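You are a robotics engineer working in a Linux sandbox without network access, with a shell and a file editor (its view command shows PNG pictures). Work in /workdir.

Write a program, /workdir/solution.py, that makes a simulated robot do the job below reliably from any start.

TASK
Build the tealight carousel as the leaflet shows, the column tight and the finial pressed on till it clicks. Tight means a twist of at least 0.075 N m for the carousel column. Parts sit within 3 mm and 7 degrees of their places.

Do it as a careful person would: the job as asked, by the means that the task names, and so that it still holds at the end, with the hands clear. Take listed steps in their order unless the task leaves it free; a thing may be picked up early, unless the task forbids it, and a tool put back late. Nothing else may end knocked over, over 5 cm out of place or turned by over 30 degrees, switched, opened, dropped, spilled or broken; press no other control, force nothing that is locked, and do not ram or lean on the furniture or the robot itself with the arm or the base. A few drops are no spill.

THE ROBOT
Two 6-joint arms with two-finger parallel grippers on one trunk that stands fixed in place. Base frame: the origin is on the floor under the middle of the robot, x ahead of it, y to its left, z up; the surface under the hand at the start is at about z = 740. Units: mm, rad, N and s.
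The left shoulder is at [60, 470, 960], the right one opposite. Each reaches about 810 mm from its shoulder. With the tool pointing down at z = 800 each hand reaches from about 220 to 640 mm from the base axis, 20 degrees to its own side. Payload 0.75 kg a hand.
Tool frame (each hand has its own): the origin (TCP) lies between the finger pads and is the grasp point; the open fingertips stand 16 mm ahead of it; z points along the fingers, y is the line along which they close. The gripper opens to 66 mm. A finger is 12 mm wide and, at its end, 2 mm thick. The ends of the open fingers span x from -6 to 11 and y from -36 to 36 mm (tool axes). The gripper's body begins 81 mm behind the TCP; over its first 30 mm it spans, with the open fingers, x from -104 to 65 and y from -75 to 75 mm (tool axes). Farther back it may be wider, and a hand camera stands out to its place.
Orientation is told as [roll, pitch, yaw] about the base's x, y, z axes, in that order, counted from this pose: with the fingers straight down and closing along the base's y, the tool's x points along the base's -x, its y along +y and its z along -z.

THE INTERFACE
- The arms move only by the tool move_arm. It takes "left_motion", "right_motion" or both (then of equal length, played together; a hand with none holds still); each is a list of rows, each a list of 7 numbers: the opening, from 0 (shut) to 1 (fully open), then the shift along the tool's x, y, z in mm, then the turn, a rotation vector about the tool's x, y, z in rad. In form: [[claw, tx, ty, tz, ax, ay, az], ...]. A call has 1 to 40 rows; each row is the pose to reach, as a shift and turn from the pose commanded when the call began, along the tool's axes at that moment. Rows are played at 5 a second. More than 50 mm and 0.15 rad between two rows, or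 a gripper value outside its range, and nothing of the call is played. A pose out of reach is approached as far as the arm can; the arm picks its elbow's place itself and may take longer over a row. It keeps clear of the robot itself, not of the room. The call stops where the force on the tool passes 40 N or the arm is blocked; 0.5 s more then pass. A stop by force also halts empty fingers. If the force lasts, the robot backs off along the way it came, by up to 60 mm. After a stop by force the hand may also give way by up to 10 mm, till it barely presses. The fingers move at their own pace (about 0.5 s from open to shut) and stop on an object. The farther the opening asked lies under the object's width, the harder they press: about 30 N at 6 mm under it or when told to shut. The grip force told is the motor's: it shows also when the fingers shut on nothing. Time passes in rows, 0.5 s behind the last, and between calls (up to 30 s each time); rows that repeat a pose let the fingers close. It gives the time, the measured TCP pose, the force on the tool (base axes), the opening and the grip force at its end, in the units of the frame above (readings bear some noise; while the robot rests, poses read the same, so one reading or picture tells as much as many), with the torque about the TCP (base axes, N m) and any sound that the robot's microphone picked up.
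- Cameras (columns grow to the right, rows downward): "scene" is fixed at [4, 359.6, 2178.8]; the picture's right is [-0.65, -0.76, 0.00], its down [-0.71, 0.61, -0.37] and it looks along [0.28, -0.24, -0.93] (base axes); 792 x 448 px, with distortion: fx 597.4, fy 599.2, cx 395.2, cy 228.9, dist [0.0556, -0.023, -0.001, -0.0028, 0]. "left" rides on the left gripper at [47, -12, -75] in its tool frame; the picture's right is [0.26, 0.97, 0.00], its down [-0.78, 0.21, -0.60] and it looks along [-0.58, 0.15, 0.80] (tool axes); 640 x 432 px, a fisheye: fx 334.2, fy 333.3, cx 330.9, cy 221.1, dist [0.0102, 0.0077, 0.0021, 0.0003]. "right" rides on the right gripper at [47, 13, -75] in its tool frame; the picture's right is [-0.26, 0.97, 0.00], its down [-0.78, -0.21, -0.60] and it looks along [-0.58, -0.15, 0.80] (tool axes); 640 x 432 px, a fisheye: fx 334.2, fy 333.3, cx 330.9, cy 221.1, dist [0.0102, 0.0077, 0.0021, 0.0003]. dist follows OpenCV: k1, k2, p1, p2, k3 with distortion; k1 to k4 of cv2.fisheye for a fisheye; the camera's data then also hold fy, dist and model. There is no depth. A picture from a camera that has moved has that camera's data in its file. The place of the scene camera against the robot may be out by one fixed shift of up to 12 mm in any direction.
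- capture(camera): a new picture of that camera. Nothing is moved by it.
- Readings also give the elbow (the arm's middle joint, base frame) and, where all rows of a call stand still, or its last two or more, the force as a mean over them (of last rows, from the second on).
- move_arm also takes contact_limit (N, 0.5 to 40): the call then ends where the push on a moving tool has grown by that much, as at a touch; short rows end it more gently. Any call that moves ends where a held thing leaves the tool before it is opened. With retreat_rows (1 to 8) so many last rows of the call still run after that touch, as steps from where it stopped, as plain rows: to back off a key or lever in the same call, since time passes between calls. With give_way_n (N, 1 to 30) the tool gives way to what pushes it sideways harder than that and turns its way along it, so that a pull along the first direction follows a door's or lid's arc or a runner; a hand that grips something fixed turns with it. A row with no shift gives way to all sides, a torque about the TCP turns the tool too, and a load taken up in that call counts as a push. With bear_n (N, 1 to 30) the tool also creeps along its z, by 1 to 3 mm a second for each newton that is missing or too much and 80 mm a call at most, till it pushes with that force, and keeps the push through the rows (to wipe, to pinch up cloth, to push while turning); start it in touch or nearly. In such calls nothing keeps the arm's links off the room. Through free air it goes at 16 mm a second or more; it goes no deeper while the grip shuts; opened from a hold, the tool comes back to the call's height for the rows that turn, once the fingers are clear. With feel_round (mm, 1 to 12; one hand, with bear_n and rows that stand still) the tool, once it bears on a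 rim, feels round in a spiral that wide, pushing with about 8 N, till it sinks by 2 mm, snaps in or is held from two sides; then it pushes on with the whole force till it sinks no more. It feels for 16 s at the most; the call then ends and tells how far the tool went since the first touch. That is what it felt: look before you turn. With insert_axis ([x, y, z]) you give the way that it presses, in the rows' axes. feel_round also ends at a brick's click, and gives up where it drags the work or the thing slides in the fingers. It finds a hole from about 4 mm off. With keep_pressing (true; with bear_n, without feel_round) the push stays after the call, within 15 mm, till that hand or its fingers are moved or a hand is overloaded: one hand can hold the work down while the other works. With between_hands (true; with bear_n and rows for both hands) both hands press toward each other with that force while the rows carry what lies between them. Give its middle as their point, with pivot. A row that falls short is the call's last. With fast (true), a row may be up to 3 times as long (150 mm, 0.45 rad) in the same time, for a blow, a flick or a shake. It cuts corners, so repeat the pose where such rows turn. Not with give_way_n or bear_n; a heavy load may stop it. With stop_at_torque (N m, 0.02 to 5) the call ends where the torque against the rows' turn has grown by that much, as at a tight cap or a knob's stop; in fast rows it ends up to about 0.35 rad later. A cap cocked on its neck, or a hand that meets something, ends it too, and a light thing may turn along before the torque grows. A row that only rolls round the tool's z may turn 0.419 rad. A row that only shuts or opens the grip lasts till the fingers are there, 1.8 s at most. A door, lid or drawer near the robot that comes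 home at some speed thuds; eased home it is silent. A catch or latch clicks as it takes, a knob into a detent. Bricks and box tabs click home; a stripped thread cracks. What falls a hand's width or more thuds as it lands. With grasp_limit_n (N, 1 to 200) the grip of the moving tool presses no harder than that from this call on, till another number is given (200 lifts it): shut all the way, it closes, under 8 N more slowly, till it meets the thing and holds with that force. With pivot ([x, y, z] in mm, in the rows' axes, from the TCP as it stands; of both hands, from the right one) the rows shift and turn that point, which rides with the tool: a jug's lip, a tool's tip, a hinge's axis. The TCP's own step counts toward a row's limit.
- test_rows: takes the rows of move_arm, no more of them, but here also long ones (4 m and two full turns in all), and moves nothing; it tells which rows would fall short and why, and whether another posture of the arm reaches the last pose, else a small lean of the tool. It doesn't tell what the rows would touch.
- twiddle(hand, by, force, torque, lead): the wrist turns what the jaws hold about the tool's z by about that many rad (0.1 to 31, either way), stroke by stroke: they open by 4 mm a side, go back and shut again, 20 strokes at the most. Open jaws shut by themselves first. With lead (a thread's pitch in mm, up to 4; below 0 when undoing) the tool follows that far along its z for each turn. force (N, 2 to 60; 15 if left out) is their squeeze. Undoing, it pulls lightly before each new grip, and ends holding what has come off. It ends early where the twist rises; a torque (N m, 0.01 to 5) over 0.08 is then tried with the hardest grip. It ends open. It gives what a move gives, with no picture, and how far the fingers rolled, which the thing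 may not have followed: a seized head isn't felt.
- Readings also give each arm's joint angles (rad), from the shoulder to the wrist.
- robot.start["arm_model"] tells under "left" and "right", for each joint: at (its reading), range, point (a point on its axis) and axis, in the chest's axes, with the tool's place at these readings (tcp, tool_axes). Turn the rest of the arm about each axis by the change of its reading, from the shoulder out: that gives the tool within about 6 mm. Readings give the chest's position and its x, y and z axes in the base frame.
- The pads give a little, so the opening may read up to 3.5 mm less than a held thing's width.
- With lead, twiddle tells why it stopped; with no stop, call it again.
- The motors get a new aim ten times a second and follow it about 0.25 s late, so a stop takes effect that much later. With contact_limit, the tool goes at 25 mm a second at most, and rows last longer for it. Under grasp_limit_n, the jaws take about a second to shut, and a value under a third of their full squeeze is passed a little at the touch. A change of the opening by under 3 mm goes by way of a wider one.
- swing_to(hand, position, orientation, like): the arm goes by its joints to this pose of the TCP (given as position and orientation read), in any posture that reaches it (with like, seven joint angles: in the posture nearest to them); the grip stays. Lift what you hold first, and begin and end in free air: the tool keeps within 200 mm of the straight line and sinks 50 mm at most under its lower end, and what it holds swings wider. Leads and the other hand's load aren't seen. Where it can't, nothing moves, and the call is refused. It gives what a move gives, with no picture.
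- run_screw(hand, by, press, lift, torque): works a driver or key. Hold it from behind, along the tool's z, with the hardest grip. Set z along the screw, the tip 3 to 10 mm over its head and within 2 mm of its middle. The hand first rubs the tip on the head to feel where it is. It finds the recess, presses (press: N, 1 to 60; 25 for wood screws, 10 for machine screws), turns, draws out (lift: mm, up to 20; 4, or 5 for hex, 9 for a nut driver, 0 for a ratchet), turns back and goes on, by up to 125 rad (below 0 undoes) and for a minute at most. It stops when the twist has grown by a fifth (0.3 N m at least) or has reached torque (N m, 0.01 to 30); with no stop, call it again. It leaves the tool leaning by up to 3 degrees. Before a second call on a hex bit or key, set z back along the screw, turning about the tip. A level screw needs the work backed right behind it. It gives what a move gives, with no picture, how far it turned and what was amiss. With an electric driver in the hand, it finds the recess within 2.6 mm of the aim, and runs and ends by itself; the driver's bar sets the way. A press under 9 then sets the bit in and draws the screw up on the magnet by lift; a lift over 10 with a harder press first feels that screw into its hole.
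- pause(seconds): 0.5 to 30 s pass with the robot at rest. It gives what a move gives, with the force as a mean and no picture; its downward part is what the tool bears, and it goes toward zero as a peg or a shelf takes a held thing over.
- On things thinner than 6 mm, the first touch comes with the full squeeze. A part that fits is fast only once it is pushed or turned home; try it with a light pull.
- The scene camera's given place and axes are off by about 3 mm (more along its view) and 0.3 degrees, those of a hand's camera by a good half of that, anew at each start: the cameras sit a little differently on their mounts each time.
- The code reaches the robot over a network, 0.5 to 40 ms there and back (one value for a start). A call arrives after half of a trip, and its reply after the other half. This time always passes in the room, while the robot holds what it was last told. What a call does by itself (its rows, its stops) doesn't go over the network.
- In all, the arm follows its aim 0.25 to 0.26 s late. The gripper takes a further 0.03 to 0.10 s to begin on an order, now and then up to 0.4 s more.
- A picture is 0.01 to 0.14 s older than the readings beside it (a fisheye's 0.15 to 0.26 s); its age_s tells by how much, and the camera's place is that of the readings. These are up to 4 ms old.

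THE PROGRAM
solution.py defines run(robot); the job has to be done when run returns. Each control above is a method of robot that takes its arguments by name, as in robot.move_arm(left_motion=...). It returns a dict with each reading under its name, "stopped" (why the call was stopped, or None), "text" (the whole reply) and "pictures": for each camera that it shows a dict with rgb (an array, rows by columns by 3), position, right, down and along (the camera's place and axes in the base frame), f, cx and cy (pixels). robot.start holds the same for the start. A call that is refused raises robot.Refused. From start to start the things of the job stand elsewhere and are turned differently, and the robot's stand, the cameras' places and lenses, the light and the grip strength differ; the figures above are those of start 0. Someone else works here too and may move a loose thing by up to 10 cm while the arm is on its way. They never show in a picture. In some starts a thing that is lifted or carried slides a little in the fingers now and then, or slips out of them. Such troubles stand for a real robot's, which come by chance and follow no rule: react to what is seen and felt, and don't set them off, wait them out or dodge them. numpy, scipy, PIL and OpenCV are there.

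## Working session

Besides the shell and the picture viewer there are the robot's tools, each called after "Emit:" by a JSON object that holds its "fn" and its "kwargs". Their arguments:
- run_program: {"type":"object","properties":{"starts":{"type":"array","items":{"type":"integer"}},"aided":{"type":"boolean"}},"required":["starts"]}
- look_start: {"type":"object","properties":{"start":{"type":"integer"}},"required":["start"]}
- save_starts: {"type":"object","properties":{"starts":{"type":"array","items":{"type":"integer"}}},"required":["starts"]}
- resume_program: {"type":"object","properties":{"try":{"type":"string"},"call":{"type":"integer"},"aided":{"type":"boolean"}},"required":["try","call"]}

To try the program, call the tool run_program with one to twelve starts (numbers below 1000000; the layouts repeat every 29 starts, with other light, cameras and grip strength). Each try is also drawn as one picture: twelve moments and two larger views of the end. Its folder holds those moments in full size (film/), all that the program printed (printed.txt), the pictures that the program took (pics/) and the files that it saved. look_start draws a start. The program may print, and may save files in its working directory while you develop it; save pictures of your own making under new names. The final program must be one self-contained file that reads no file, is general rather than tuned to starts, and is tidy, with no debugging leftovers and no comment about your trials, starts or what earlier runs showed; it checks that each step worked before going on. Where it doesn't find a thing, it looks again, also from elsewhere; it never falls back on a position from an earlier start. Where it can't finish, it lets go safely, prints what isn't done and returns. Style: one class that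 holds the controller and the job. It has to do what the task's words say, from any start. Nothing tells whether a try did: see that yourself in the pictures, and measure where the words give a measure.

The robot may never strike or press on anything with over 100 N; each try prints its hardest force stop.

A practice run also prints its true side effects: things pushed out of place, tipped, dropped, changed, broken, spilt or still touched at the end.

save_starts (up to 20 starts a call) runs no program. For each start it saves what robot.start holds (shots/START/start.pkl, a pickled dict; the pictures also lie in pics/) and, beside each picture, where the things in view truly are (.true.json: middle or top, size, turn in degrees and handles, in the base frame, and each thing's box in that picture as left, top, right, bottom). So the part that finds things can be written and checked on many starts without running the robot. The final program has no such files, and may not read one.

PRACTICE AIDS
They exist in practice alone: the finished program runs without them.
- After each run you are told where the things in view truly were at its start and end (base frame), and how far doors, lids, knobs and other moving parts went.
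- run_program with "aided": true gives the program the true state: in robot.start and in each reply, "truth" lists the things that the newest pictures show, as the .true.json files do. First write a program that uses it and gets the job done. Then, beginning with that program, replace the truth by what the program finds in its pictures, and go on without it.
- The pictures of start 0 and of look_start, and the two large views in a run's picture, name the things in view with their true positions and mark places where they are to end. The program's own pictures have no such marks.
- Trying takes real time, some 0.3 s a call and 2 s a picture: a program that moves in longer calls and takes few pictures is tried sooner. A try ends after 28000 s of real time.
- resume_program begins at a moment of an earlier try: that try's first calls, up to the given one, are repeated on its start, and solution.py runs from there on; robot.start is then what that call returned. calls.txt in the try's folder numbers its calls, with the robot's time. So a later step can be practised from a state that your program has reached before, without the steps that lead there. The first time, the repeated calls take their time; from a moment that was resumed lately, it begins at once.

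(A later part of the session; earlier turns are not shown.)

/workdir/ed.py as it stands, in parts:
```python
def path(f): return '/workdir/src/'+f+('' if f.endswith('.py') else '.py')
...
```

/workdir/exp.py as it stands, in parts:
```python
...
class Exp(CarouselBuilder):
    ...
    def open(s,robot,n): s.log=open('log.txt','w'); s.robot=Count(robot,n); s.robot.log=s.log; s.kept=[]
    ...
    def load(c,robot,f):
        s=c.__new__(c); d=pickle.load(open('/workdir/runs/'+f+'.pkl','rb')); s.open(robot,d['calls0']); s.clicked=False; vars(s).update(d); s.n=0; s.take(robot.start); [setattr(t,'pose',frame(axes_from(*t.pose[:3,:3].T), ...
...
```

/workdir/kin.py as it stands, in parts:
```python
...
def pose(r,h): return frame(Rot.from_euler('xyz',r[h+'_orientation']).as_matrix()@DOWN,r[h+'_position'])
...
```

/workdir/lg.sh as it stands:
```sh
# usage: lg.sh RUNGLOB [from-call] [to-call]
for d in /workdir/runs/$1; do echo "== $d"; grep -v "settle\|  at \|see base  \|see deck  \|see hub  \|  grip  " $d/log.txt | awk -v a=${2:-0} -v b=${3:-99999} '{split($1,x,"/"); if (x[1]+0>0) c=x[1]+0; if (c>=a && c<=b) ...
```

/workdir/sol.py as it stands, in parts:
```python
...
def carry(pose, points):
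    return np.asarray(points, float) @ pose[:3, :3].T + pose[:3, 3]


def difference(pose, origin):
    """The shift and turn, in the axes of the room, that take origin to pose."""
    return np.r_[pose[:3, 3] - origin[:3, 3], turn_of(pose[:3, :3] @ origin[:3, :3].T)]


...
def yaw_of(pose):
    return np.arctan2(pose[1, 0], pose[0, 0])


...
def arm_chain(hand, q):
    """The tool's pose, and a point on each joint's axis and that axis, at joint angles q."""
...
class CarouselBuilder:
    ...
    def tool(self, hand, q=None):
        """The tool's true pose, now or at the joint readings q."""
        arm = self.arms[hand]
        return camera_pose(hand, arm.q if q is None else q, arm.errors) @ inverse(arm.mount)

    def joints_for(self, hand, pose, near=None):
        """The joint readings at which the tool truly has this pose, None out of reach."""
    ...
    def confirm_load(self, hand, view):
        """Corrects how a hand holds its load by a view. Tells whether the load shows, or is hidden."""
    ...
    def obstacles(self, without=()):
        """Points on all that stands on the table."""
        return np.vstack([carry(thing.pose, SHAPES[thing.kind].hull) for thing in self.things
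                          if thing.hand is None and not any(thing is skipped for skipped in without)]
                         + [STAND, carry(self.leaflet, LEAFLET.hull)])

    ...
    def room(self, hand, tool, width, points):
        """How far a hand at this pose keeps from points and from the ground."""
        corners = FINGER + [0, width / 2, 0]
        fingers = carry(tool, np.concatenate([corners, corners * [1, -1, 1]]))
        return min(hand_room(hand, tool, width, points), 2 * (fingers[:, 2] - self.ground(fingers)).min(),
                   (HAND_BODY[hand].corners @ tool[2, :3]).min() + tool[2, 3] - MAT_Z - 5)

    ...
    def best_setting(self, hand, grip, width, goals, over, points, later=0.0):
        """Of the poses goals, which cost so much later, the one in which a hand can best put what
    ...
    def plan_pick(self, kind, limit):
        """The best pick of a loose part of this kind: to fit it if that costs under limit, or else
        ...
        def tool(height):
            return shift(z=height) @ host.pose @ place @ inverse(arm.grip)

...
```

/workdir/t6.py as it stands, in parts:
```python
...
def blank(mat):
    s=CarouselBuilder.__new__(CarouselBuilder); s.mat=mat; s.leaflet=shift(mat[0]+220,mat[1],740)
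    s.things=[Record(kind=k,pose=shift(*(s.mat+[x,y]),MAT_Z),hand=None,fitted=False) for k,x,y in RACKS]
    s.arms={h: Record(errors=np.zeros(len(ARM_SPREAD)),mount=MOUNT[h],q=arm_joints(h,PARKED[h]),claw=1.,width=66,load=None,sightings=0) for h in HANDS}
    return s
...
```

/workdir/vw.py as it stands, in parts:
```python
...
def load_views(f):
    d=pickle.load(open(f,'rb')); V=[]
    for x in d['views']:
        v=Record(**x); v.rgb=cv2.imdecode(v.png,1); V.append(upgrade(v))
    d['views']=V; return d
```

Emit:
{"fn": "run_program", "kwargs": {"starts": [33,30,31,34]}}

```text
start 33: the program ran to its end; ended at 1155 s after 740 calls; force stops 1, the hardest at 40 N; side effects: none; picture: runs/033_start33/film.png
truly, at the start (base frame, mm): beeswax tealight middle [343.0, 144.0, 756.0], turned 105.0 degrees; beeswax tealight middle [405.0, -14.0, 756.0], turned 103.0 degrees; beeswax tealight middle [358.0, -288.0, 756.0], turned 81.0 degrees; beeswax tealight middle [341.0, 219.0, 756.0], turned -142.0 degrees; carousel base middle [573.0, -14.0, 764.0], turned 173.0 degrees; green deck middle [707.0, 309.0, 758.0], turned -12.0 degrees; wooden tulip middle [406.0, -393.0, 759.0], turned 168.0 degrees; wooden tulip middle [713.0, -371.0, 759.0], turned -118.0 degrees; wooden tulip middle [362.0, -366.0, 767.0], turned 102.0 degrees; vane hub middle [661.0, -256.0, 758.0], turned -3.0 degrees; card vane middle [463.0, 422.0, 750.0], turned 6.0 degrees; card vane middle [477.0, 278.0, 760.0], turned 102.0 degrees; card vane middle [575.0, 434.0, 750.0], turned 22.0 degrees; card vane middle [618.0, -445.0, 747.0], turned -122.0 degrees; card vane middle [488.0, -203.0, 761.0], turned 152.0 degrees; card vane middle [529.0, -345.0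, 755.0], turned -110.0 degrees
truly, at the end (base frame, mm): beeswax tealight middle [375.0, 67.0, 778.0], turned 36.0 degrees; beeswax tealight middle [351.0, -19.0, 778.0], turned -151.0 degrees; beeswax tealight middle [438.0, -44.0, 778.0], turned -141.0 degrees; beeswax tealight middle [461.0, 43.0, 778.0], turned -72.0 degrees; carousel base middle [406.0, 11.0, 764.0], turned 165.0 degrees; green deck middle [406.0, 12.0, 827.0], turned -25.0 degrees; wooden tulip middle [384.0, -4.0, 837.0], turned -36.0 degrees; wooden tulip middle [431.0, 0.0, 837.0], turned -8.0 degrees; wooden tulip middle [403.0, 39.0, 837.0], turned 91.0 degrees; vane hub middle [406.0, 12.0, 870.0], turned 1.0 degrees; card vane middle [625.0, 277.0, 759.0], turned 56.0 degrees; card vane middle [375.0, 62.0, 882.0], turned 121.0 degrees; card vane middle [575.0, 435.0, 750.0], turned 21.0 degrees; card vane middle [437.0, -40.0, 881.0], turned -59.0 degrees; card vane middle [377.0, -41.0, 879.0], turned -119.0 degrees; card vane middle [346.0, 10.0, 880.0], turned -179.0 degrees
Not done, as no try worked: 2 x vane not fitted, 1 x finial not fitted.
While letting go: the way is blocked.
end 740 1155s cpu 165 {'base': 1, 'tealight': 4, 'column': 1, 'deck': 1, 'tulip': 3, 'hub': 1, 'vane': 4}

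start 30: the program ran to its end; ended at 1294 s after 833 calls; force stops 0; side effects: none; picture: runs/033_start30/film.png
truly, at the start (base frame, mm): beeswax tealight middle [390.0, -113.0, 756.0], turned 65.0 degrees; beeswax tealight middle [303.0, 347.0, 756.0], turned -65.0 degrees; beeswax tealight middle [534.0, -168.0, 756.0], turned -168.0 degrees; beeswax tealight middle [290.0, -100.0, 756.0], turned -22.0 degrees; carousel base middle [522.0, -5.0, 764.0], turned -178.0 degrees; green deck middle [312.0, 69.0, 761.0], turned 172.0 degrees; wooden tulip middle [340.0, -98.0, 767.0], turned -37.0 degrees; wooden tulip middle [347.0, -196.0, 767.0], turned 49.0 degrees; wooden tulip middle [620.0, -224.0, 767.0], turned -30.0 degrees; vane hub middle [300.0, -296.0, 758.0], turned 126.0 degrees; card vane middle [400.0, 360.0, 763.0], turned -143.0 degrees; card vane middle [419.0, 148.0, 762.0], turned -116.0 degrees; card vane middle [574.0, 242.0, 762.0], turned 15.0 degrees; card vane middle [417.0, -401.0, 751.0], turned -151.0 degrees; card vane middle [439.0, -210.0, 762.0], turned -2.0 degrees; card vane middle [582.0, -430.0, 747.0], turned -12.0 degrees
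truly, at the end (base frame, mm): beeswax tealight middle [319.0, -51.0, 778.0], turned 70.0 degrees; beeswax tealight middle [323.0, 38.0, 778.0], turned -155.0 degrees; beeswax tealight middle [413.0, 35.0, 778.0], turned -149.0 degrees; beeswax tealight middle [409.0, -56.0, 778.0], turned 66.0 degrees; carousel base middle [366.0, -8.0, 764.0], turned 177.0 degrees; green deck middle [366.0, -9.0, 827.0], turned -131.0 degrees; wooden tulip middle [348.0, -29.0, 837.0], turned -166.0 degrees; wooden tulip middle [356.0, 17.0, 837.0], turned 155.0 degrees; vane hub middle [366.0, -9.0, 870.0], turned 33.0 degrees; card vane middle [312.0, 18.0, 881.0], turned 153.0 degrees; card vane middle [363.0, 51.0, 881.0], turned 93.0 degrees; card vane middle [369.0, -69.0, 881.0], turned -87.0 degrees; card vane middle [316.0, -42.0, 881.0], turned -147.0 degrees; card vane middle [419.0, -36.0, 881.0], turned -27.0 degrees; card vane middle [416.0, 24.0, 881.0], turned 33.0 degrees; carousel column middle [366.0, -8.0, 830.0], turned -114.0 degrees
The carousel is built.
end 833 1294s cpu 145 {'base': 1, 'tealight': 4, 'column': 1, 'deck': 1, 'tulip': 3, 'hub': 1, 'vane': 6, 'finial': 1}

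start 31: the program ran to its end; ended at 1284 s after 843 calls; force stops 0; side effects: none; picture: runs/033_start31/film.png
truly, at the start (base frame, mm): beeswax tealight middle [393.0, 52.0, 756.0], turned -164.0 degrees; beeswax tealight middle [325.0, 254.0, 755.0], turned 124.0 degrees; beeswax tealight middle [344.0, 177.0, 756.0], turned -85.0 degrees; beeswax tealight middle [560.0, -256.0, 756.0], turned 123.0 degrees; carousel base middle [535.0, -2.0, 764.0], turned -90.0 degrees; green deck middle [632.0, 403.0, 759.0], turned 40.0 degrees; wooden tulip middle [474.0, -366.0, 767.0], turned -51.0 degrees; wooden tulip middle [567.0, -306.0, 767.0], turned 28.0 degrees; wooden tulip middle [375.0, -379.0, 767.0], turned -139.0 degrees; vane hub middle [554.0, -147.0, 758.0], turned -177.0 degrees; card vane middle [455.0, 313.0, 769.0], turned 0.0 degrees; card vane middle [466.0, 183.0, 762.0], turned 71.0 degrees; card vane middle [512.0, 377.0, 755.0], turned 168.0 degrees; card vane middle [369.0, -189.0, 760.0], turned -53.0 degrees; card vane middle [578.0, -412.0, 751.0], turned 48.0 degrees; card vane middle [376.0, -53.0, 762.0], turned 104.0 degrees
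truly, at the end (base frame, mm): beeswax tealight middle [454.0, 58.0, 778.0], turned 31.0 degrees; beeswax tealight middle [452.0, -32.0, 778.0], turned -143.0 degrees; beeswax tealight middle [364.0, 60.0, 778.0], turned -59.0 degrees; beeswax tealight middle [362.0, -29.0, 778.0], turned -70.0 degrees; carousel base middle [408.0, 15.0, 764.0], turned -91.0 degrees; green deck middle [408.0, 15.0, 827.0], turned -44.0 degrees; wooden tulip middle [382.0, 7.0, 837.0], turned -102.0 degrees; wooden tulip middle [427.0, -4.0, 837.0], turned 78.0 degrees; wooden tulip middle [414.0, 41.0, 837.0], turned -9.0 degrees; vane hub middle [407.0, 15.0, 870.0], turned 165.0 degrees; card vane middle [423.0, -43.0, 881.0], turned -75.0 degrees; card vane middle [392.0, 73.0, 881.0], turned 105.0 degrees; card vane middle [449.0, 58.0, 881.0], turned 45.0 degrees; card vane middle [365.0, -28.0, 881.0], turned -135.0 degrees; card vane middle [350.0, 30.0, 881.0], turned 165.0 degrees; card vane middle [465.0, 0.0, 881.0], turned -15.0 degrees
The carousel is built.
end 843 1284s cpu 145 {'base': 1, 'tealight': 4, 'column': 1, 'deck': 1, 'tulip': 3, 'hub': 1, 'vane': 6, 'finial': 1}

start 34: the program ran to its end; ended at 1485 s after 901 calls; force stops 0; side effects: none; picture: runs/033_start34/film.png
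truly, at the start (base frame, mm): beeswax tealight middle [317.0, 48.0, 753.0], turned -4.0 degrees; beeswax tealight middle [323.0, 203.0, 755.0], turned -71.0 degrees; beeswax tealight middle [374.0, -85.0, 756.0], turned -70.0 degrees; beeswax tealight middle [569.0, -291.0, 756.0], turned 59.0 degrees; carousel base middle [515.0, -25.0, 764.0], turned -84.0 degrees; green deck middle [569.0, 392.0, 753.0], turned 142.0 degrees; wooden tulip middle [601.0, -444.0, 759.0], turned -85.0 degrees; wooden tulip middle [549.0, -204.0, 767.0], turned -118.0 degrees; wooden tulip middle [676.0, -377.0, 767.0], turned -35.0 degrees; vane hub middle [531.0, -496.0, 750.0], turned -9.0 degrees; card vane middle [508.0, 233.0, 762.0], turned 1.0 degrees; card vane middle [393.0, 347.0, 758.0], turned 11.0 degrees; card vane middle [455.0, 145.0, 769.0], turned 0.0 degrees; card vane middle [460.0, -204.0, 762.0], turned 24.0 degrees; card vane middle [455.0, -305.0, 769.0], turned 0.0 degrees; card vane middle [427.0, -416.0, 755.0], turned 57.0 degrees
truly, at the end (base frame, mm): beeswax tealight middle [357.0, 43.0, 778.0], turned -119.0 degrees; beeswax tealight middle [447.0, 47.0, 778.0], turned 158.0 degrees; beeswax tealight middle [361.0, -47.0, 778.0], turned 21.0 degrees; beeswax tealight middle [451.0, -43.0, 778.0], turned 94.0 degrees; carousel base middle [404.0, 0.0, 764.0], turned -88.0 degrees; green deck middle [403.0, 0.0, 827.0], turned 97.0 degrees; wooden tulip middle [381.0, -17.0, 837.0], turned -41.0 degrees; wooden tulip middle [428.0, -11.0, 837.0], turned 82.0 degrees; vane hub middle [404.0, 0.0, 870.0], turned -46.0 degrees; card vane middle [573.0, 7.0, 762.0], turned 61.0 degrees; card vane middle [420.0, 58.0, 881.0], turned 74.0 degrees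; card vane middle [362.0, 43.0, 881.0], turned 134.0 degrees; card vane middle [446.0, -43.0, 881.0], turned -46.0 degrees; card vane middle [346.0, -14.0, 881.0], turned -166.0 degrees; card vane middle [388.0, -58.0, 882.0], turned -105.0 degrees; carousel column middle [404.0, 0.0, 830.0], turned -124.0 degrees
Not done, as no try worked: 1 x vane not fitted, 1 x finial not fitted.
While letting go: the way is blocked.
end 901 1485s cpu 212 {'base': 1, 'tealight': 4, 'column': 1, 'deck': 1, 'tulip': 3, 'hub': 1, 'vane': 5}
```

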